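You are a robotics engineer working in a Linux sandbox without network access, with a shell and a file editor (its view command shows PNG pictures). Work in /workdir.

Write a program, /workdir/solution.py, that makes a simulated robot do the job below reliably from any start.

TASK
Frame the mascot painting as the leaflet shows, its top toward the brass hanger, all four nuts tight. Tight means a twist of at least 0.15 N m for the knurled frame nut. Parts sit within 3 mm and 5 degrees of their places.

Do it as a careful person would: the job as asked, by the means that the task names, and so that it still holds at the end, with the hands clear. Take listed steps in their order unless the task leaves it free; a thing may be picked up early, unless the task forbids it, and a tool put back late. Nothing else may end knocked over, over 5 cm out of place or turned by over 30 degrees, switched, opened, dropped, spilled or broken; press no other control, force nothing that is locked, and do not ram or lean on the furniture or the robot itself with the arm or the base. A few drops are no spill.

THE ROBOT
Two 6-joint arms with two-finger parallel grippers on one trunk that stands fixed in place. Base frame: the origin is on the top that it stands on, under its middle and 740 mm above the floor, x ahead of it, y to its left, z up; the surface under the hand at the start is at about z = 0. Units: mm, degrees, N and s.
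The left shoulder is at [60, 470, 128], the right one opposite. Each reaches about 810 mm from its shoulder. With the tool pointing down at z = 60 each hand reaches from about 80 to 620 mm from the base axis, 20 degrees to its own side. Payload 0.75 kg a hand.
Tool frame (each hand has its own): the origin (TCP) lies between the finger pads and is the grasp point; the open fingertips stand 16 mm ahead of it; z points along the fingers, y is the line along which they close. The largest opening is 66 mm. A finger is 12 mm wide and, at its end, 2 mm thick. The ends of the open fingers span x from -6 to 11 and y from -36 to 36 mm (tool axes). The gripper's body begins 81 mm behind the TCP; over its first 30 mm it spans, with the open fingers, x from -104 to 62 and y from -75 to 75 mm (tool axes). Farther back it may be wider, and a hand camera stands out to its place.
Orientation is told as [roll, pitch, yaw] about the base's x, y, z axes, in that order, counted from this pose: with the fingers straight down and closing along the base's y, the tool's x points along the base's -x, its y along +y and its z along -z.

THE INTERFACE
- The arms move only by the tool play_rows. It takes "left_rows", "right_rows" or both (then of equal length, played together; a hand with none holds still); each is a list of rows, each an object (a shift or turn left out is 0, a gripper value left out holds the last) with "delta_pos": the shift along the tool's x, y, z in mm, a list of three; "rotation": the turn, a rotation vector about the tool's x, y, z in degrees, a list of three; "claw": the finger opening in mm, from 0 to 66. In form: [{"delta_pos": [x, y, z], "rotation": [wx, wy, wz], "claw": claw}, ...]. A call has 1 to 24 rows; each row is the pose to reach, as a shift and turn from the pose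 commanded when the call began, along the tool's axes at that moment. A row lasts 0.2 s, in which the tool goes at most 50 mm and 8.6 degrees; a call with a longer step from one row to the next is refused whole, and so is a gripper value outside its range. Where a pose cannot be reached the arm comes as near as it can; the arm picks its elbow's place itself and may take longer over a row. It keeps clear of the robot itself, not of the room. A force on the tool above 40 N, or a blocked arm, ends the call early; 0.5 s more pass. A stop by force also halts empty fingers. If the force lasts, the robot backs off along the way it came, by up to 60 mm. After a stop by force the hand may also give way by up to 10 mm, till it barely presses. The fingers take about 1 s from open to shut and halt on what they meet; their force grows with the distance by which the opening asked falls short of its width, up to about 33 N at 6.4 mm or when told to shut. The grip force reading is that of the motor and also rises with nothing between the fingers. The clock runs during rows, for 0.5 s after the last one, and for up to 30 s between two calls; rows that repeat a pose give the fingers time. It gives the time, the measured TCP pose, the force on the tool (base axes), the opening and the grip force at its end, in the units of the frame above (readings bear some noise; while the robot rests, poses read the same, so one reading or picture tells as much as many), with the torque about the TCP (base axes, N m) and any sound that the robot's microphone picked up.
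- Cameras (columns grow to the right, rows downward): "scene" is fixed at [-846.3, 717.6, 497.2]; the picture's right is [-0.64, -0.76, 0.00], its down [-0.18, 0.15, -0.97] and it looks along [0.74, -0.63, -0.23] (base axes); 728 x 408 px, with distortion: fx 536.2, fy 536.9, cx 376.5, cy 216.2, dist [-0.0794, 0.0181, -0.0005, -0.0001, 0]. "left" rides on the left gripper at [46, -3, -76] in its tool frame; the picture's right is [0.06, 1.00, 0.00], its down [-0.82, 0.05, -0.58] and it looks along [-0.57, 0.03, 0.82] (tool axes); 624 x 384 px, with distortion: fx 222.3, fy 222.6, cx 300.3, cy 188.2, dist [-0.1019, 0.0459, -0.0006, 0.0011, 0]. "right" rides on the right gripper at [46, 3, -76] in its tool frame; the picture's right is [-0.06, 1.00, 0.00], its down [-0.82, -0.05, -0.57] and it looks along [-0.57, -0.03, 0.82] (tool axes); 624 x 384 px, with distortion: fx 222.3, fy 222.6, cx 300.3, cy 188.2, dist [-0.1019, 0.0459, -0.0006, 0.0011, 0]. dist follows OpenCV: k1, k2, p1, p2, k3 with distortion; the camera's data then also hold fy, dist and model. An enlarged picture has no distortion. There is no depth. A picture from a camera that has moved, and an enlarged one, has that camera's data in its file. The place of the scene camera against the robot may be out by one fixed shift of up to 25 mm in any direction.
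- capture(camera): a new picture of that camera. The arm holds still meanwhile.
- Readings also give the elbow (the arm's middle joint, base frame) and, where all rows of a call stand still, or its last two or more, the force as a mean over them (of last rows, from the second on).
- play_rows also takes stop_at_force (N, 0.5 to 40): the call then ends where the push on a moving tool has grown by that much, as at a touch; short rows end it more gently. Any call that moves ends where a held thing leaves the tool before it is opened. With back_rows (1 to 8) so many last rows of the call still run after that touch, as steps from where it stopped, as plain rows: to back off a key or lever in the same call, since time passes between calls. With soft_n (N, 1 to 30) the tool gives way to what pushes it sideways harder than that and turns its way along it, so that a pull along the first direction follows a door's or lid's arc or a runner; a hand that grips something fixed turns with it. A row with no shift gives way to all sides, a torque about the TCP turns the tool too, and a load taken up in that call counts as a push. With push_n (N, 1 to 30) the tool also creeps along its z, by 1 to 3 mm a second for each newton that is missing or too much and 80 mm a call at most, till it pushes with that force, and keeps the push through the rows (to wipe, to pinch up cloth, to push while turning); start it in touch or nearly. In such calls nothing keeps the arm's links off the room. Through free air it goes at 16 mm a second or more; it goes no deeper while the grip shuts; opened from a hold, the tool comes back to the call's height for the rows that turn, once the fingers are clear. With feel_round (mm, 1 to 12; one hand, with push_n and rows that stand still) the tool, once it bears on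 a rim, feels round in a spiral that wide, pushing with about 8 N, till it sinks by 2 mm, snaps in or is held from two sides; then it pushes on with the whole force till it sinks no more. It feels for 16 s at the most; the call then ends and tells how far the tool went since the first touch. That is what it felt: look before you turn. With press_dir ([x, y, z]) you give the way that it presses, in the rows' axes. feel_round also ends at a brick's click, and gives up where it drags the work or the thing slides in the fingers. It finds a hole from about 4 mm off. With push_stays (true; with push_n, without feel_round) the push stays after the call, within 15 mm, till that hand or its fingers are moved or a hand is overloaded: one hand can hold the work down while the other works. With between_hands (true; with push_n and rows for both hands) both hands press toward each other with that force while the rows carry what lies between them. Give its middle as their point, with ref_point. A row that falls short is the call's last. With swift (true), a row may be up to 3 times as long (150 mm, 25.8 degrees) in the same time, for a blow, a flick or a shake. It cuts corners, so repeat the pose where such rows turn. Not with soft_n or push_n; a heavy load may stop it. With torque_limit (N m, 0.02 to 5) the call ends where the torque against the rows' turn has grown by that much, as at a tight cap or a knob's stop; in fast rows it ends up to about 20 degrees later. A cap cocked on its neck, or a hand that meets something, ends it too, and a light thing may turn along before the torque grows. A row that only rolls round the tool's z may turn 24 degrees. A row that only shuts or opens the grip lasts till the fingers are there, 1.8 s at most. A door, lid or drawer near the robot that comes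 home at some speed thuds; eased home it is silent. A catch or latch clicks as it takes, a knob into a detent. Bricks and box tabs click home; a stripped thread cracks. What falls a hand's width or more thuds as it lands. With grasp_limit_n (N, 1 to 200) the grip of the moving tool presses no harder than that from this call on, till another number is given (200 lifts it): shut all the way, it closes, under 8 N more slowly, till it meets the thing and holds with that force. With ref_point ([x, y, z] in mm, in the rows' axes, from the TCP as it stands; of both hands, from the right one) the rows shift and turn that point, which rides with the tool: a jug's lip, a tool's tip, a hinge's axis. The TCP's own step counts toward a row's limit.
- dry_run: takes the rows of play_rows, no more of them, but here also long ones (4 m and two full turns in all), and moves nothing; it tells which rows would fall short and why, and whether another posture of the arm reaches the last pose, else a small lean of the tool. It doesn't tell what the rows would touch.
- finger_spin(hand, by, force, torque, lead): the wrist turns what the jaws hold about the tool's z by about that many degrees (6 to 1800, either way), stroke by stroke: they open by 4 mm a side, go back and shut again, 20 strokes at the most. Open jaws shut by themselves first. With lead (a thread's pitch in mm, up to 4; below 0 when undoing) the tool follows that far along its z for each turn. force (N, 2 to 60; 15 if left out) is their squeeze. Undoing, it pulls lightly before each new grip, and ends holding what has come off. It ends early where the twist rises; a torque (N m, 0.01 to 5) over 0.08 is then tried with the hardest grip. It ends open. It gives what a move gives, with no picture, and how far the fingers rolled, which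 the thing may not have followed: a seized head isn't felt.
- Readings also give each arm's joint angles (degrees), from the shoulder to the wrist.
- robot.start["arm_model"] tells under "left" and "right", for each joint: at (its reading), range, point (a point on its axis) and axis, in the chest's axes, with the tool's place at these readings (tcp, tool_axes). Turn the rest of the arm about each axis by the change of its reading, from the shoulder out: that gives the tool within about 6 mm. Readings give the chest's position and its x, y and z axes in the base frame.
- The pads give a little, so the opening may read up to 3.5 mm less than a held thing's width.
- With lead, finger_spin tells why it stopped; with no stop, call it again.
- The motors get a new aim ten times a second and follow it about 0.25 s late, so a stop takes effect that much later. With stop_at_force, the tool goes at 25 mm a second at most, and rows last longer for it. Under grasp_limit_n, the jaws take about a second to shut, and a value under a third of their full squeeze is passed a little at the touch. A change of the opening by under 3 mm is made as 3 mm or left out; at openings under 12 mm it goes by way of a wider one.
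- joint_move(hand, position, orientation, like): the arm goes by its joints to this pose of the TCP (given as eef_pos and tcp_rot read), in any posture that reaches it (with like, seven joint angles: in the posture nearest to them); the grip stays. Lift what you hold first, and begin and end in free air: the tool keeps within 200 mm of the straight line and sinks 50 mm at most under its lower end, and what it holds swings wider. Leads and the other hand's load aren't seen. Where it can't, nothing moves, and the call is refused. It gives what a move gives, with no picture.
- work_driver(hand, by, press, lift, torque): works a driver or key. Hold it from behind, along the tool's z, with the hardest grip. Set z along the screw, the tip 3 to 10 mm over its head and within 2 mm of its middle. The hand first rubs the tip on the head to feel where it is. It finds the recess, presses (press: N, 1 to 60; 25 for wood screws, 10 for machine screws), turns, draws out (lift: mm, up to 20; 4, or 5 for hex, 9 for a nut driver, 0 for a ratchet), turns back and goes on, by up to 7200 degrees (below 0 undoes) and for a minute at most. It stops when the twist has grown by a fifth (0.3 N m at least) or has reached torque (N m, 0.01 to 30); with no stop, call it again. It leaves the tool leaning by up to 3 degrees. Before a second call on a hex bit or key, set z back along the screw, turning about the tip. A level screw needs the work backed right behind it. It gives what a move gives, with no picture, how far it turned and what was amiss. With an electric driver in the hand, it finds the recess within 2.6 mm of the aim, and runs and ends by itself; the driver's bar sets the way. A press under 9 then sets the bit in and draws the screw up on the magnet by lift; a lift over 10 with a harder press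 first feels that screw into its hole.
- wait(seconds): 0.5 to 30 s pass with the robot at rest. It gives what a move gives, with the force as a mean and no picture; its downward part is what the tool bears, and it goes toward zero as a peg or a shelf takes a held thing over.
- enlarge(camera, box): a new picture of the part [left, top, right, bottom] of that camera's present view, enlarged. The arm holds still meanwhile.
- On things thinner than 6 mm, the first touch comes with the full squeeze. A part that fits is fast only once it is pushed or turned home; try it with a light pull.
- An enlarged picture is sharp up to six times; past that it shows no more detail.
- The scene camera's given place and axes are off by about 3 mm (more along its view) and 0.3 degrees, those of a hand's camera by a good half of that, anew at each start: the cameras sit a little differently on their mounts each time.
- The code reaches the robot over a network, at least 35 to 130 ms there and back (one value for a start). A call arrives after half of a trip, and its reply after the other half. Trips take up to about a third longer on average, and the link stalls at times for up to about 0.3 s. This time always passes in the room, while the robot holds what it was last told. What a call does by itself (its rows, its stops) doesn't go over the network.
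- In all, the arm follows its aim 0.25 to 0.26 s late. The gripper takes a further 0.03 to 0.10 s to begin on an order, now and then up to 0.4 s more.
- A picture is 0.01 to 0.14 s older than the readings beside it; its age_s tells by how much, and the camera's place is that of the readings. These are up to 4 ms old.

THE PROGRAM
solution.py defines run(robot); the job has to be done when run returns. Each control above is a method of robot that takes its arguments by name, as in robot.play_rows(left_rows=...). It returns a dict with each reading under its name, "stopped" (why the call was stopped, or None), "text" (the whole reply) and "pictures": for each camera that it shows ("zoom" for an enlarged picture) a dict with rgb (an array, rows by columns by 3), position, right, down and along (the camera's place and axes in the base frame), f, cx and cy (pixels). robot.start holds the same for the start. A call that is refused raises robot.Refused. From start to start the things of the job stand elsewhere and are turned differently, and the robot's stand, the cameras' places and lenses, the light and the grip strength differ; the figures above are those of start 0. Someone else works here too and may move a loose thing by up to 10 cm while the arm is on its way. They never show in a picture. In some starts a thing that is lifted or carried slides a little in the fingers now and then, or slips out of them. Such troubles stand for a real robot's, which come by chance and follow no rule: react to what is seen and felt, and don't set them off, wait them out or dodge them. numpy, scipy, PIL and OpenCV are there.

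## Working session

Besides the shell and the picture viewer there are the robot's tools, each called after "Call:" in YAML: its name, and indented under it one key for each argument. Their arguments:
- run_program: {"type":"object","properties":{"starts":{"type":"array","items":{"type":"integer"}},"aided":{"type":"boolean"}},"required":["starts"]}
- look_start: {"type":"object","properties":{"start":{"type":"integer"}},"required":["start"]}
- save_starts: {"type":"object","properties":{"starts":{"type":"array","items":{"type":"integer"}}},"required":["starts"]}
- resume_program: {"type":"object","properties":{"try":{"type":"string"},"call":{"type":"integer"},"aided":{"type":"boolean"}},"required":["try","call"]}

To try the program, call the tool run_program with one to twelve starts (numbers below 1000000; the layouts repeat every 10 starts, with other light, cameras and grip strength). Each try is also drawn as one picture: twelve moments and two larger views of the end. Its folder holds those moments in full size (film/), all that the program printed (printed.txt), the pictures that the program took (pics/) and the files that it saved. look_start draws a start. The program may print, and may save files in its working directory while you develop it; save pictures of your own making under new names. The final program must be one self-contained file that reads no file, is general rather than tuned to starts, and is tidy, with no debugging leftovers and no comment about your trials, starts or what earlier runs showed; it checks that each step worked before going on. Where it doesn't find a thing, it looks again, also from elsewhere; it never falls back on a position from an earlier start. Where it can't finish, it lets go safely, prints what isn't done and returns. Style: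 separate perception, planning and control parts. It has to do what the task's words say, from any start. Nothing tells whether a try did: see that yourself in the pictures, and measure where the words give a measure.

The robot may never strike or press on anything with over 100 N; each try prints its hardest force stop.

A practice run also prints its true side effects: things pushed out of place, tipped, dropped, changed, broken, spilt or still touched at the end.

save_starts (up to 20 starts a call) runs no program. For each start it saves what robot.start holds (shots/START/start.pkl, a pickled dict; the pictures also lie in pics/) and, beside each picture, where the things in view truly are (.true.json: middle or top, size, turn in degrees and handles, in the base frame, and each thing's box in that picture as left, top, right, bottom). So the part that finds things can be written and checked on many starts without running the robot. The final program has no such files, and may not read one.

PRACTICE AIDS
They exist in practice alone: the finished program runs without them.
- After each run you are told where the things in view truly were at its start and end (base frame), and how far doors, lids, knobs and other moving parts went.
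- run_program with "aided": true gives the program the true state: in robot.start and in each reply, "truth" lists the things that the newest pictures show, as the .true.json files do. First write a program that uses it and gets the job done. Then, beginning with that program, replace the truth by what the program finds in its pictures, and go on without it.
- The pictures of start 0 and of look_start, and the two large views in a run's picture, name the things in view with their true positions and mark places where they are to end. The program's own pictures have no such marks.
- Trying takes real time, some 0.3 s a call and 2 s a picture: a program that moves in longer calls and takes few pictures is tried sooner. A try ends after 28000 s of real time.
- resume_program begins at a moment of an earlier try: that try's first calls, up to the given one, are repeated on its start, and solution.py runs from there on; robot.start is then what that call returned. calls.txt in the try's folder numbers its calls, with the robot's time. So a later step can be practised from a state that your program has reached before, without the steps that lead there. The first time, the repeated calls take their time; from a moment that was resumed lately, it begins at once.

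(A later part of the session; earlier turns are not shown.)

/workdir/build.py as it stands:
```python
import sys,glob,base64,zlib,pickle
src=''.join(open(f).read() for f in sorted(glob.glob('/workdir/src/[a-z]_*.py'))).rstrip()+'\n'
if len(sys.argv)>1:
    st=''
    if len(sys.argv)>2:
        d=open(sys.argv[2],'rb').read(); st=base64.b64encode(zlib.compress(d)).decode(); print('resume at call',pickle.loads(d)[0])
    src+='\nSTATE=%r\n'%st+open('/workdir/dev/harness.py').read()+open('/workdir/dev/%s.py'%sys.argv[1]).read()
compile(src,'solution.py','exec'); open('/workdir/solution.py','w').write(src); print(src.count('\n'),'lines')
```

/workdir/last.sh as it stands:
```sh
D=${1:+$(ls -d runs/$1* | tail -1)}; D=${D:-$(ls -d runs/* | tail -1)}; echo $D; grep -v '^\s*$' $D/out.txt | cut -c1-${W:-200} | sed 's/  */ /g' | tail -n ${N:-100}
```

```bash
cd /workdir && N=50 sh last.sh; cat src/i_job.py
```

```text
runs/049_start102
locate 1 0.86 0.85 [ 0.3 -0.34 0.73] [ 0.28 1.5 0.62 0.07 -0.15 -0.41] [178.06 -55.8 ] [([173.0, -55.0, 61.0], -90.0)]
locate 3 0.84 0.87 [-0.09 -1.44 0.39] [ 0.15 1.46 0.75 0.06 -0.12 -0.4 ] [178.14 -56.11] [([173.0, -55.0, 61.0], -90.0)]
at frame r t435 p [ 163.2 -143.7 79. ] dp [-0.8 -1.2 -1. ] dq [ 0.04 0.02 0.2 0.04 0.07 -0.1 ] F [-0.8 0.3 -1. ] M [ 0.02 0.01 -0.06] w 46.1
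locate 5 0.76 0.78 [-0.99 -3.17 -0.16] [ 0.43 3.7 1.18 -0.27 -0.14 -0.03] [177.65 -55.97] [([173.0, -55.0, 61.0], -90.0)]
slide panel [ 6.33 -4.7 3.2 ]
locate 7 0.78 0.87 [ 2.62 -5.31 2.77] [ 0.08 2.13 1.04 0.18 -0.11 -0.27] [180.36 -59.6 ] [([176.0, -57.0, 61.0], -87.0)]
slide panel [ 3.56 -1.08 0.7 ]
locate 9 0.79 0.84 [ 2.82 -3.43 1.07] [ 0.28 2.23 1.66 -0. 0.05 -0.15] [183.58 -61.28] [([178.0, -59.0, 61.0], -86.0)]
slide panel [ 0.25 0.94 -0.22]
locate 11 0.81 0.8 [-0.38 -1.27 0.06] [ 0.15 2.14 1.28 -0.07 -0.02 -0.02] [183.6 -61.23] [([178.0, -59.0, 61.0], -86.0)]
locate 13 0.9 0.8 [-0.2 -1.4 0.1] [ 0.1 2.04 0.73 0.07 -0.07 -0.12] [183.64 -61.17] [([178.0, -59.0, 61.0], -86.0)]
locate 15 0.9 0.89 [-0.08 -1.89 0.34] [-0.03 2.02 0.72 0.05 -0.11 -0.32] [183.6 -61.43] [([178.0, -59.0, 61.0], -86.0)]
at frame r t461 p [ 174.2 -148.2 78.4] dp [-0.1 -0.5 -1.6] dq [-0.02 0.25 0.03 0.02 0.04 0.02] F [-1. -0.6 -1.9] M [ 0.03 -0.06 -0.03] w 46.4
locate 17 0.8 0.68 [-0.73 -2.45 0.14] [ 0.09 3.88 1.45 -0.3 0.28 -0.18] [182.95 -60.42] [([178.0, -59.0, 61.0], -86.0)]
slide panel [-21.62 19.38 -1.97]
locate 19 0.73 0.78 [-12.98 11.28 -2.24] [ 1.26 1. -0.38 -0.34 0.14 -0.02] [170.98 -49.39] [([167.0, -49.0, 61.0], -88.0)]
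slide panel [-10.23 6.43 0.29]
locate 21 0.74 0.77 [-8.02 4.82 -0.33] [ 0.71 1.3 1.29 -0.03 -0.05 0.06] [163.6 -43.06] [([160.0, -42.0, 61.0], -89.0)]
slide panel [-3.08 0.89 0.56]
locate 23 0.78 0.84 [-1.22 -0.63 0.33] [ 0.51 1.33 1.26 -0.06 -0.02 -0.19] [163.02 -42.95] [([160.0, -42.0, 61.0], -89.0)]
slide panel [-2.53 0.77 0.43]
locate 25 0.77 0.83 [-5.24 0.58 0.83] [ 0.19 1.27 1.24 -0.05 0.06 -0.32] [158.11 -41.74] [([155.0, -41.0, 61.0], -88.0)]
slide panel [ 2.35 -0.52 -0.09]
locate 27 0.8 0.87 [ 0.04 -1.04 0.71] [ 0.16 1.76 1.35 0.07 0.14 -0.49] [158.47 -41.58] [([155.0, -41.0, 61.0], -88.0)]
slide panel [ 1.91 -0.57 -0.32]
locate 29 0.8 0.89 [-0.1 -0.56 0.44] [ 0.36 1.49 1.25 0.2 0.01 -0.38] [158.97 -41.33] [([155.0, -41.0, 61.0], -88.0)]
slide panel [ 1.47 -0.8 -0.37]
locate 31 0.8 0.88 [-0.75 -1.67 0.49] [ 0.27 1.71 1.14 0.09 -0.04 -0.44] [158.68 -42. ] [([155.0, -41.0, 61.0], -88.0)]
slide panel [ 1.82 -0.25 -0.42]
locate 33 0.9 0.95 [-0.13 -1.01 0.13] [ 0.33 1.59 0.93 0.05 -0.15 -0.49] [159.02 -42. ] [([155.0, -41.0, 61.0], -88.0)]
END t 493.6 calls 339 views 34 cpu 3
# ======================================================================================
# Control: the job
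# ======================================================================================

SEAT_TORQUE, PROOF_TORQUE, PROOF_STEP = 0.1, 0.21, 2.5


class Job:
    """The steps of the job. Each begins by looking, and raises Failure where a check shows that it hasn't worked."""

    def __init__(self, robot):
        self.robot = robot
        self.left, self.right = Arm(robot, "left"), Arm(robot, "right")
        self.left.partner, self.right.partner = self.right, self.left
        self.panel = self.riser = self.stand = None
        self.slots = dict(zip((PAINTING, PANE, MOUNT), SLOTS))
        self.laid, self.tight, self.tried_grips = [], [], []
        self.setbacks = 0

    def do(self):
        for arm in (self.left, self.right):
            arm.take_over()
        self.persist(self.calibrate_arms)
        checkpoint(self, "cal")
        self.assemble()

    def assemble(self):
        for part in SHEETS[len(self.laid):]:
            self.persist(self.clear_lane)
            self.persist(self.fetch_sheet, part)
            self.persist(self.thread_sheet, part, tries=4, keep_hold=True)
            self.release_sheet(part)
            checkpoint(self, part.name)
        if FRAME not in self.laid:
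            self.persist(self.lay_frame)
            checkpoint(self, "framed")
        # Crosswise, beginning where the mast leaves the least room.
        nearest = np.linalg.norm(carry(self.panel, STUD_TOPS), axis=1).argmin()
        for corner in (nearest + np.array([0, 2, 1, 3]))[len(self.tight):] % 4:
            self.persist(self.fasten, corner, tries=8)
            self.persist(self.centre_panel, 10 if len(self.tight) < 4 else 2)
            checkpoint(self, "tight%d" % len(self.tight))

    def persist(self, step, *arguments, tries=5, keep_hold=False):
        for self.setbacks in range(tries):
            try:
                return step(*arguments)
            except Failure as failure:
                trace("RETRY", step.__name__, failure)
                if self.setbacks == tries - 1:
                    raise
                if not keep_hold:
                    self.stand_clear()

    def stand_clear(self):
        for arm in (self.left, self.right):
            for _ in range(3):
                with suppress(Failure):
                    arm.let_go()
                    arm.park()
                    break

    # ---- what is where ----------------------------------------------------------------

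    @property
    def stack_level(self):
        return PANEL_TOP + sum(part.thickness for part in self.laid)

    @property
    def uppermost(self):
        return [part for part in [PANEL] + self.laid if part.colour][-1]

    def room(self, nuts=(), views=None, panel=None):
        room = Room(FreeTable(views) if views else None)
        room.add_panel(self.panel if panel is None else panel, self.riser, self.stack_level)
        room.add_nuts(nuts)
        return room

    def look_past_panel(self, arm):
        return without_panel(arm.look(), self.panel, self.riser, self.stack_level)

    def over_panel(self, frame):
        """A pose given from the point of the table under the panel's middle."""
        return levelled(self.panel, 0) @ frame

    def find_panel(self):
        for arm in (self.left, self.right):
            arm.model.errors = 0 * arm.model.errors
            arm.park()
            arm.hue = table_hue(arm.look())
        self.panel = search_flat([self.right.look()], "panel", PANEL_MIDDLE, HALF)[1]
        self.right.move(down_pose(np.r_[self.panel[:2, 3] + [-30, -45 - 10 * self.setbacks], 240]))
        score, self.panel = search_flat([self.right.look()], "panel", PANEL_MIDDLE, HALF)
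        trace("panel", score, self.panel[:2, 3], yaw_of(self.panel))
        require(score > 0.3, "the back panel is out of sight")

    def calibrate_arms(self):
        """Learns where the hands truly are, by looking at the bare panel from several sides."""
        self.find_panel()
        calibration = Calibration(self.panel)
        for arm, tools in ((self.right, RIGHT_SIGHTS), (self.left, LEFT_SIGHTS), (self.right, RIGHT_SIGHTS[1:2])):
            for tool in tools:
                arm.move(self.over_panel(tool))
                arm.play([arm.goal_joints])
                calibration.use(arm.model, arm.look())
                self.panel = calibration.panel
            arm.park()
            calibration.review()
        require(len(calibration.doubtful(6)) <= 2, "the views of the back panel disagree")
        self.panel = calibration.panel
        self.locate_panel(self.left)
        self.left.park()
        self.riser = self.panel

    def locate_panel(self, arm, cover=None):
        """Finds the panel anew from high above, as it is loose and may have been moved. Gives the view of it.
        `cover` is the pose of a layer that is held above it."""
        side = 1 if arm is self.left else -1
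        for offset in np.roll([[0, 120 * side, 245], [-40, 160 * side, 260], [60, 150 * side, 260]], -self.setbacks, 0):
            arm.travel(tool_pose(carry(self.panel, 20 * UP) + offset, -offset, -X_AXIS))
            score, rough = find_stack(without_layer(arm.look(), cover), self.panel, self.uppermost)
            if score < (0.3 if cover is None else 0.15):
                trace("LOST", score)
                continue
            view = without_layer(arm.zoom(carry(rough, box(HALF + 15, 0, 40))), cover)
            fit = fit_stack(view, rough, self.uppermost, 4, 2)
            trace("locate", view.number, score, fit.quality, step_between(self.panel, rough)[[0, 1, 5]], step_between(rough, fit.frame), fit.frame[:2, 3] + [14, 0], [t[:2] for t in truth(self, "back")])
            if fit.quality > 0.5:
                middle = carry(fit.frame, (self.stack_level - PANEL_MIDDLE) * UP)
                self.panel = flat_pose(view.on_level(view.project(middle), self.stack_level) * [1, 1, 0] + PANEL_MIDDLE * UP, yaw_of(fit.frame))
                return view
        raise Failure("the back panel is out of sight")

    def survey(self):
        """Views of the table on the right, and the places of the nuts that still lie there."""
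        views = []
        for x in (270, 10, 130):
            self.right.travel(down_pose([x, (-260, -200, -310)[self.setbacks % 3], 330]), claw=WIDE_OPEN)
            views.append(self.look_past_panel(self.right))
        return views, find_nuts(views)

    # ---- room for the hand ------------------------------------------------------------

    def clear_lane(self):
        """Moves aside what lies where the hand's rail will come down."""
        for _ in range(5):
            views, nuts = self.survey()
            frame, nuts = find_frame(views), nuts[:4]
            in_way = [nut for nut in nuts if in_lane(self.panel, nut + circle(NUT_RADIUS, 8))]
            if in_way:
                self.shift_nut(views, frame, nuts, in_way[0])
            elif frame is not None and in_lane(self.panel, carry(frame, FRAME_SHAPE)):
                self.shift_frame(views, frame, nuts, rail_lane(self.panel))
            else:
                return
        raise Failure("there is no room for the hand beside the panel")

    def shift_nut(self, views, frame, nuts, nut):
        arm, room = self.right, self.room([other for other in nuts if other is not nut], views)
        if frame is not None:
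            room.add_frame(frame, 0, FRAME.thickness)
        grip = self.grip_for(arm, room, nut)
        require(grip is not None, "a nut that is in the way can't be reached")
        room.add_box(*rail_lane(self.panel))
        for place in free_places(room, np.zeros((1, 3)), nut, 40)[:200:4]:
            way = nut_approach(shifted(grip, place))
            if room.clearance(way, NUT_OPENING) > 8 and arm.can_reach(way, NUT_OPENING):
                self.pick_nut(arm, nut, grip)
                arm.way_back = way
                return arm.let_go()
        raise Failure("there is no free place for a nut that is in the way")

    def shift_frame(self, views, frame, nuts, lane=None):
        """Slides the lying frame to a better place nearby."""
        arm = self.right
        for grip, goal in islice(frame_shifts(arm.model, self.room(nuts, views), frame, lane), 60):
            if all(arm.can_reach(frame_approach(place @ grip), FRAME_OPENING) for place in (frame, goal)):
                trace("shift frame", frame[:2, 3], yaw_of(frame), grip[:2, 3], goal[:2, 3], yaw_of(goal))
                self.take_frame(frame, grip)
                arm.move(shifted(arm.goal, 9 * UP), shifted(goal @ grip, 9 * UP), shifted(goal @ grip, 2 * UP), pace=8)
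                arm.grip(FRAME_OPENING)
                return arm.withdraw()
        raise Failure("there is no free place for the frame")

    def slide_panel(self, goal):
        """The right hand slides the whole stack on its riser while the left camera watches."""
        arm, grip = self.right, stack_grip(self.panel)
        arm.travel(backed(grip, 100), claw=FRAME_OPENING)
        arm.move(backed(grip, 25))
        arm.centre(FINGERTIPS, 1.0)
        self.grip_bar(grip)
        for _ in range(8):
            self.locate_panel(self.left)
            if drift_between(self.panel, goal) < 1.3:
                break
            trace("slide panel", step_between(self.panel, goal)[[0, 1, 5]])
            arm.move(self.panel @ step(0.85 * step_between(self.panel, goal)) @ inverse(self.panel) @ arm.goal, pace=3)
        arm.grip(FRAME_OPENING)
        arm.withdraw()

    def centre_panel(self, within):
        """Slides the stack back to where the panel stood at first, as the work on the nuts makes it creep."""
        for _ in range(3):
            self.locate_panel(self.left)
            if drift_between(self.panel, self.riser) < within:
                break
            self.slide_panel(self.riser)
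        self.left.park()
        require(drift_between(self.panel, self.riser) < within + 5, "the stack won't go back to its place")

    # ---- the sheets -------------------------------------------------------------------

    def find_stand(self):
        opaque = [slot for part, slot in self.slots.items() if part.colour]
        yaws = np.arange(-88, 90, 8) if not self.laid else yaw_of(self.stand) + np.arange(-40, 41, 8)
        self.left.travel(down_pose([(130, 60, 180)[self.setbacks % 3], 270, 330]), claw=WIDE_OPEN)
        score, stand = search_stand([self.look_past_panel(self.left)], opaque, (170, 260), 190, yaws)
        trace("stand", score, stand[:2, 3], yaw_of(stand))
        return stand

    def sight_sheet(self, part, near):
        """The pose of a sheet in the stand as the left camera sees it now."""
        view = self.left.look()
        stand = fit_stand(view, near, self.slots)
        trace("stand fit", view.number, stand.quality, step_between(near, stand.frame)[[0, 1, 5]])
        require(stand.quality > 0.4, "the stand isn't where it was")
        self.stand = stand.frame
        sheet = self.stand @ in_slot(self.slots[part] + 2)
        if part.colour is None:
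            return sheet
        fit = fit_standing_sheet(view, part, sheet)
        trace("sheet fit", fit.quality, step_between(sheet, fit.frame))
        require(fit.quality > 0.5, f"the {part.name} isn't in its slot")
        return fit.frame

    def fetch_sheet(self, part):
        """The left hand draws a sheet out of the stand by its top edge, and hands it to the right one."""
        arm, stand = self.left, self.find_stand()
        arm.travel(stand @ down_pose([-50, self.slots[part] * 0.8, 250]))
        sheet = self.sight_sheet(part, stand)
        arm.move(backed(sheet @ TOP_GRIP, 42))
        arm.settle(2.5)
        change = step_between(sheet, self.sight_sheet(part, self.stand))
        require(np.linalg.norm(change * [0, 0.5, 1, 2, 0, 0]) < 6, "the stand has been moved")
        grip = sheet @ pose(change[2] * UP) @ TOP_GRIP
        arm.move(grip, pace=8, claw=30)
        show(arm, "at sheet")
        require(arm.grip(0) > part.thickness / 3, f"the fingers missed the {part.name}")
        arm.move(backed(grip, 30), pace=4)
        arm.way_back = [backed(grip, height) for height in (225, 40, 2)]
        arm.move(arm.way_back[0], pace=25)
< truncated lines 284-353 >
...        arm.move(beside_studs(self.panel, part) @ inverse(held), pace=10)
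                held = inverse(arm.tool) @ self.sight_layer(part, arm.tool @ held, 25, 16)
                self.sight_studs(arm.tool @ held)
            for gap, within in ((12, 2.0), (5, 0.6)):
                arm.poise(over_studs(self.panel, part, 0, 1) @ inverse(held), carry(held, HOLES), gap, within)
                held = inverse(arm.tool) @ self.sight_layer(part, arm.tool @ held)
            arm.lower(carry(held, HOLES[:2].mean(0)), gap + 6)
            for radius in (2.0, 3.0, 0):
                misses = stud_misses(self.panel, part, self.sight_layer(part, arm.tool @ held))
                show(arm, "low")
                if misses[2:, 2].mean() < -4 and misses[:2, 2].mean() < -2 and np.linalg.norm(misses[:, :2], axis=1).max() < 3.5:
                    return held
                if radius:
                    arm.stir(radius)
            arm.lower(held[:3, 3], -25)
        raise Failure(f"the {part.name} would not go over the studs")

    def check_seat(self, part):
        seat = seat_of(self.panel, part)
        corners = carry(inverse(seat) @ self.sight_layer(part, seat), HOLES)
        trace("seat", part.name, corners[:, 2], truth(self, part.name if part is not FRAME else "red"))
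        require(corners[:, 2].max() < 6, f"the {part.name} hasn't gone down on the studs")
        self.laid.append(part)
        self.left.park()

    # ---- the frame --------------------------------------------------------------------

    def grip_bar(self, grip):
        self.right.move(grip, pace=8)
        show(self.right, "at frame")
        require(abs(self.right.grip(0) - FRAME_BAR) < 4.5, "the fingers missed the frame")

    def take_frame(self, frame, grip):
        """The right hand shuts on a bar of the lying frame; `grip` is the tool's pose in the frame."""
        arm = self.right
        arm.travel(backed(frame @ grip, 130), claw=FRAME_OPENING)
        frame = self.sight_frame(frame)
        arm.move(backed(frame @ grip, 40), pace=28)
        arm.centre(FINGERTIPS, 1.5)
        self.grip_bar(self.sight_frame(frame) @ grip)

    def sight_frame(self, guess):
        view = self.look_past_panel(self.right)
        fit = fit_frame([view], guess)
        trace("frame", view.number, fit.quality, step_between(guess, fit.frame))
        require(fit.quality > 0.5, "the frame isn't where it was")
        return levelled(fit.frame, fit.frame[2, 3])

    def ready_frame(self):
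        """The pose of the lying frame, once it lies where it can be lifted."""
        arm = self.right
        for _ in range(4):
            views, nuts = self.survey()
            frame = find_frame(views)
            require(frame is not None, "the frame is out of sight")
            if can_lift(arm.model, self.room(nuts[:4]), frame, 0) and arm.can_reach(frame_approach(frame @ FRAME_GRIP), FRAME_OPENING):
                return frame
            self.shift_frame(views, frame, nuts[:4])
        raise Failure("the frame lies where it can't be lifted")

    def lay_frame(self):
        left, right = self.left, self.right
        self.take_frame(self.ready_frame(), FRAME_GRIP)
        self.locate_panel(left)
        left.travel(self.over_panel(down_pose([0, 85, 230], -90)))
        grip, waiting = right.goal, shifted(beside_studs(self.panel, FRAME), 25 * UP) @ FRAME_GRIP
        right.move(shifted(grip, 20 * UP), pace=6)
        right.way_back = frame_approach(shifted(grip, UP))
        right.move(shifted(grip, (waiting - grip)[2, 3] * UP), waiting, pace=18)
        held = self.thread_on(FRAME, inverse(FRAME_GRIP))
        right.move(shifted(seat_of(self.panel, FRAME), 3 * UP) @ inverse(held), pace=2)
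        show(right, "frame down")
        right.grip(FRAME_OPENING)
        right.withdraw()
        right.park()
        self.check_seat(FRAME)

    # ---- the nuts ---------------------------------------------------------------------

    def sight_nut(self, arm, guess, reach, rise=1.0):
        """The middle of an upright nut as this arm's camera sees it."""
        view = arm.zoom(around(guess, reach + 20))
        for height in (0, -2 * rise, 2 * rise):
            fit = fit_nut(view, pose(guess + height * UP), reach, rise, 0.3)
            trace("nut", view.number, fit.quality, fit.in_sight, fit.frame[:3, 3].round(1), fit.frame[:3, 3] - guess)
            if is_nut(view, fit):
                return fit.frame[:3, 3]
        raise Failure("the nut isn't where it should be")

    def nut_in_hand(self, arm):
        """The pose in the tool's frame of a nut that sits squarely between the pads."""
        guess = arm.tool @ inverse(nut_grip(0, 0))
        view = arm.zoom(around(guess[:3, 3], 25))
        fit = fit_nut(view, guess, 0, 3, 1)
        held = arm.model.mount() @ inverse(view.camera) @ fit.frame
        trace("in hand", view.number, fit.quality, held[:3, 3], held[:3, 2])
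        require(fit.quality > 0.65, "the nut sits askew in the fingers")
        return held

    def grip_for(self, arm, room, nut):
        """A grip on a nut that the arm can reach and hasn't tried yet, or None."""
        for spare in (6, 1):
            for grip in nut_grips(arm.model, room, nut):
                way = nut_approach(shifted(grip, nut))
                if all(np.abs(step_between(tried, way[-1])).max() > 8 for tried in self.tried_grips) and arm.can_reach(way, NUT_OPENING, spare):
                    return grip
        return None

    @staticmethod
    def grip_nut(arm):
        require(NUT_WIDTHS[0] < arm.grip(0) < NUT_WIDTHS[1], "the fingers missed the nut")

    def pick_nut(self, arm, nut, grip):
        way, seen = nut_approach(shifted(grip, nut)), nut
        self.tried_grips.append(way[-1])
        trace("pick", arm.side, nut, yaw_of(grip), angle_between(grip[:3, 2], -UP) * np.sign(grip[2, 0]), grip[2, 1])
        arm.travel(way[0], claw=NUT_OPENING)
        for stop, reach in ((2, 15), (3, 5)):
            arm.move(way[stop], pace=20)
            arm.centre(FINGERTIPS, reach / 4)
            seen = self.sight_nut(arm, np.r_[seen[:2], nut[2]], reach)
            way = nut_approach(shifted(grip, seen))
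        arm.move(way[-1], pace=6)
        arm.centre(FINGERTIPS, 1.0, 3)
        show(arm, "at nut")
        self.grip_nut(arm)
        arm.way_back = way
        arm.move(way[2], way[0], pace=20)

    def rest_nut(self, grip):
        """The right hand sets its nut down on the pane, from where either hand can take it upright."""
        arm, place = self.right, carry(self.panel, NUT_REST)
        lean = grip[:3, 2] if grip[2, 2] > -0.99 else -grip[:3, 0]
        tool = shifted(flat_pose([0, 0, 0], 90 - np.degrees(np.arctan2(lean[1], lean[0]))) @ grip, place)
        arm.travel(shifted(tool, 90 * UP))
        arm.move(shifted(tool, 15 * UP), pace=20)
        arm.move(shifted(tool, -1.0 * UP), pace=3)
        arm.grip(NUT_OPENING + 4)
        arm.move(shifted(tool, 110 * UP), pace=20)

    def nut_from_table(self):
        """The place of a nut on the table and the right hand's grip for it. Slides the stack aside if that is in the way."""
        arm, nuts, cornered = self.right, self.survey()[1], []
        for guess in nuts:
            others = [other for other in nuts[:4 - len(self.tight)] if other is not guess]
            arm.travel(down_pose([np.clip(guess[0] - 30, 10, 270), arm.goal[1, 3], 330]))
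            with suppress(Failure):
                nut = np.r_[self.sight_nut(arm, guess, 10, 0.1)[:2], guess[2]]
                grip = self.grip_for(arm, self.room(others), nut)
                if grip is not None:
                    return nut, grip
                cornered.append((nut, others))
        for nut, others in cornered:
            for panel in stack_shifts(self.riser, nut):
                grip = self.grip_for(arm, self.room(others, panel=panel), nut)
                if grip is not None:
                    self.slide_panel(shifted(panel, 3 * unit((panel - self.riser)[:3, 3])))
                    self.left.park()
                    return nut, self.grip_for(arm, self.room(others), nut)
        self.tried_grips = []
        raise Failure("a nut lies where the hand can't get at it" if cornered else "a nut is out of sight")

    def get_nut(self, arm, loose):
        """Gets a nut squarely into an arm's fingers: one that lies loose on the stack, else one from the table."""
        right = self.right
        nut, grip = (loose[0], self.grip_for(right, self.room(), loose[0])) if loose else self.nut_from_table()
        require(grip is not None, "a nut lies where the hand can't get at it")
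        self.pick_nut(right, nut, grip)
        shifted_aside = drift_between(self.panel, self.riser) > 15
        if arm is not right or angle_between(grip[:3, 2], -UP) > 5 or shifted_aside:
            self.rest_nut(grip)
            if shifted_aside:
                self.centre_panel(10)
            nut = carry(self.panel, NUT_REST)
            arm.partner.park()
            grip = self.grip_for(arm, self.room(), nut)
            require(grip is not None, "the nut on the pane is out of reach")
            self.pick_nut(arm, nut, grip)

    def over_stud(self, arm, top, roll):
        """Goes to look at a stud from close by. Gives the upright tool's pose at the stud's top."""
        self.locate_panel(arm)
        stud = carry(self.panel, top)
        tool = pose(stud, arm.model.true_pose(arm.model.rolled(upright_posture(arm.model, stud + 40 * UP), roll))[:3, :3])
        arm.travel(backed(tool, 90))
        arm.move(tool @ STUD_SIGHT, pace=15)
        return tool

    def start_nut(self, arm, top, first, last):
        """Sets the nut that an arm holds on a stud and gives it its first turn. Gives the stud's top."""
        tool = self.over_stud(arm, top, first)
        for _ in range(3):
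            view = arm.zoom(around(tool[:3, 3], 28))
            view.hide(carry(arm.tool, PADS + box((13, 13), 2, 20)))
            corner = fit_corner(view, pose(tool[:3, 3], self.panel[:3, :3]), top)
            stud, held = fit_stud(view, corner.frame, top), self.nut_in_hand(arm)
            trace("stud", view.number, corner.quality, stud.quality, stud.frame[:3, 3] - tool[:3, 3])
            require(is_bare(view, stud), "the stud isn't where it was")
            tool[:3, 3] = view.on_level(view.project(stud.frame[:3, 3]), STUD_TOP)
            if self.feel_for_stud(arm, tool, carry(held, -NUT_HEIGHT / 2 * UP)):
                arm.way_back = []
                arm.swing(held[:3, 3], min(last - first, 200), 6)
                return tool[:3, 3]
            arm.move(tool @ STUD_SIGHT, pace=15)
        raise Failure("the nut would not go on the stud")

    def feel_for_stud(self, arm, stud, mouth):
        """Touches the stud's top with the nut's rim, then dabs about till the nut sinks deeper than that."""
        rim = None
        for offset in np.vstack([4.5 * Y_AXIS, np.zeros((2, 3)), circle(1.5, 6)[[0, 2, 4, 1, 3, 5]]]):
            arm.poise(stud @ pose(offset - mouth), mouth[None], 3.5, 1.0 if rim is None else 0.6)
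            arm.lower(mouth, 7.5 if rim is None else 9.5)
            height = carry(arm.tool, mouth)[2]
            trace("dab", offset, carry(inverse(stud) @ arm.tool, mouth), arm.force)
            if rim is None:
                rim = height
                stud = shifted(stud, np.clip(rim - stud[2, 3], -2, 2) * UP)
            elif height < rim - 1.4:
                return True
            rim = max(rim, height)
            arm.lower(mouth, -11, pace=3)
        return False

    def screw_down(self, arm, axis, first, last):
        """Turns a nut down, stroke by stroke, till it stands on the frame and has borne the proof torque."""
        seated, tight, gap = False, False, 5.0
        for _ in range(50):
            end = arm.roll_angle - 4 * PROOF_STEP * seated
            arm.grip(NUT_OPENING)
            nut = self.sight_nut(arm, np.r_[axis[:2], NUT_SEAT + gap], 5, 2)
            gap = nut[2] - NUT_SEAT
            trace("stroke", seated + tight, gap, round(end), arm.tool[:3, 3] - nut, [t[:2] for t in truth(self, "nut") if np.linalg.norm(t[0] - nut) < 20], [t[:2] for t in truth(self, "back")])
            if tight:
                return require(gap < 3, "a nut sticks on its stud")
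            if np.linalg.norm((nut - axis)[:2]) > 1.5:
                axis = nut
            # Going back by whole sixths of a turn, the pads meet the knurl as they left it.
            start = end - 60 * ((end - first + 10) // 60)
            # Near its seat the nut needs the middle of the pads; before that, the last joint alone can spin it.
            near = seated or gap < 2 + (last - start) / 360
            arm.roll(start)
            arm.move(down_pose(np.r_[axis[:2], TURNING_LEVEL], yaw_of(arm.goal) + 180) @ pose(-PADS * near), pace=4)
            arm.centre(np.zeros(3), 1.2, 4)
            if seated:
                seated = tight = self.prove_tight(arm)
            else:
                self.grip_nut(arm)
                seated = (arm.swing(PADS, last - start, 6, torque_limit=SEAT_TORQUE) if near
                          else arm.roll(last, torque_limit=1.5 * SEAT_TORQUE))
        raise Failure("a nut won't go down its stud")

    def prove_tight(self, arm):
        """Turns a seated nut on in small steps. True once it bears the proof torque on top of the wrist's own friction."""
        friction = np.mean([arm.twist(PADS, PROOF_STEP) for _ in range(4)][1:])
        self.grip_nut(arm)
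        twists = [0.0]
        while len(twists) < (34 if max(twists) > 0.08 else 9):
            twists.append(arm.twist(PADS, PROOF_STEP) - friction)
            # Where the torque stays just short of the proof, the whole stack has begun to turn on its riser.
            if np.mean(twists[-2:]) > PROOF_TORQUE or np.mean(twists[-5:]) > 0.85 * PROOF_TORQUE:
                trace("proof", friction, np.array(twists[1:]))
                return True
        trace("NO PROOF", friction, np.array(twists[1:]))
        return False

    def fasten(self, corner):
        """Puts a nut on a stud, unless it has one, and tightens it with the arm that reaches it best."""
        top = STUD_TOPS[corner]
        mounted, loose = nuts_on_stack(self.locate_panel(self.right), self.panel)
        trace("on stack", mounted, loose, [t[0] for t in truth(self, "nut") if t[0][2] > 50])
        stud = carry(self.panel, top)
        arm = self.right if reaches_well(self.right.model, stud + 90 * UP) else self.left
        first, last = roll_range(arm.model, upright_posture(arm.model, np.r_[stud[:2], TURNING_LEVEL]))
        if corner in mounted:
            arm.partner.park()
            stud = self.over_stud(arm, top, first)[:3, 3]
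        else:
            self.get_nut(arm, loose)
            stud = self.start_nut(arm, top, first, last)
        self.screw_down(arm, stud, first, last)
        self.tight.append(corner)
        self.tried_grips = []
        arm.withdraw()
        arm.park()
```

```bash
cd /workdir && python3 build.py xa && rm -rf src_050 && cp -r src src_050 && cat dev/harness.py && cat summ.sh
```

```text
2213 lines

import pickle, base64, zlib, traceback, os, time
np.set_printoptions(suppress=True,linewidth=220,precision=2)
OUT=open('out.txt','w')
def print(*a,**k): OUT.write(' '.join(str(x) for x in a)+'\n'); OUT.flush()
class Recorder:
    def __init__(s,robot,count=0):
        s._r=robot; s.start=robot.start; s.Refused=robot.Refused; s.log=[]; s.count=count; s.truth={}; s.time=robot.start.get('time_s',0); s.last=robot.start
    def __getstate__(s): return {}
    def __setstate__(s,d): pass
    def __getattr__(s,name):
        if name.startswith('_'): raise AttributeError(name)
        def f(**kw):
            try: r=getattr(s._r,name)(**kw)
            except s.Refused as e:
                s.count+=REFUSED_COUNTS; s.log.append((name,kw,str(e))); print('REFUSED',name,str(e)[:200]); raise
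            s.count+=1
            k=dict(r); k['pictures']={c:{a:b for a,b in p.items() if a!='rgb'} for c,p in r.get('pictures',{}).items()}
            s.log.append((name,kw,k)); s.time=r.get('time_s',s.time); s.last=r
            if r.get('truth'): s.truth=r['truth']
            return r
        return f
REFUSED_COUNTS=1
VIEWS=[]
_view_of=Arm.view_of
def view_of(self,picture):
    v=_view_of(self,picture); VIEWS.append(dict(side=self.side,camera=v.camera.copy(),joints=v.joints,hue=v.hue,mount=self.model.mount(),opening=self.opening,call=self.robot.count,meta={a:b for a,b in picture.items() if a!='rgb'})); v.number=len(VIEWS)-1; return v
Arm.view_of=view_of
def checkpoint(job,name):
    pickle.dump((job.robot.count,state_of(job)),open('ck_%s.pkl'%name,'wb')); print('CHECKPOINT',name,'call',job.robot.count,'t',job.robot.time,'views',len(VIEWS))
def state_of(job):
    import io
    class P(pickle.Pickler):
        def persistent_id(s,o):
            if isinstance(o,Recorder): return 'robot'
            if isinstance(o,Plate): return 'plate:'+o.name
            if isinstance(o,type) and globals().get(o.__name__) is o and o.__module__==Arm.__module__: return 'class:'+o.__name__
    b=io.BytesIO(); P(b).dump(job); return b.getvalue()
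def load_state(data,robot):
    import io
    class U(pickle.Unpickler):
        def persistent_load(s,i):
            if i=='robot': return robot
            if i.startswith('plate:'): return [p for p in (PANEL,)+LAYERS if p.name==i[6:]][0]
            return globals()[i[6:]]
    return U(io.BytesIO(data)).load()
def trace(*a): print(*[np.round(x,2) if isinstance(x,float) else x for x in a])
def show(A,tag=''):
    print(tag,A.side[0],'t%.0f'%A.robot.time,'p',A.tool[:3,3].round(1),'dp',(A.tool-A.goal)[:3,3].round(1),'dq',A.joints-A.goal_joints,'F',A.force,'M',A.torque,'w',A.opening)
def truth(job,name):
    return [(t['centre'],t['yaw'],t['tilt'],t['foot_top_z']) for t in job.robot.truth if name in t['name']]
def run(robot):
    rec=Recorder(robot)
    try:
        if STATE:
            rec.count,data=pickle.loads(zlib.decompress(base64.b64decode(STATE))); job=load_state(data,rec); [job.__dict__.setdefault(k,v) for k,v in dict(tight=[],tried_grips=[],setbacks=0,riser=job.panel).items()]
        else: job=Job(rec)
        for a in (job.left,job.right): a.__dict__.setdefault('way_back',[])
        experiment(job)
    except Exception: print(traceback.format_exc())
    finally:
        pickle.dump((rec.start,rec.log,VIEWS),open('log.pkl','wb')); print('END t',rec.time,'calls',rec.count,'views',len(VIEWS),'cpu %.0f'%time.process_time())
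for d in $(ls -d runs/$1*); do echo "${d#runs/}: $(grep -a 'CHECKPOINT' $d/out.txt | tail -1 | cut -d' ' -f2) $(grep -a 'Failure\|Error\|Refused\|DONE\|^END' $d/out.txt | grep -av '^ ' | cut -c1-110 | tr '\n' ' ')"; grep -a '^RETRY' $d/out.txt | sed 's/stopped in row [0-9]* (\w* hand): //' | cut -c7-125 | uniq -c; done
```

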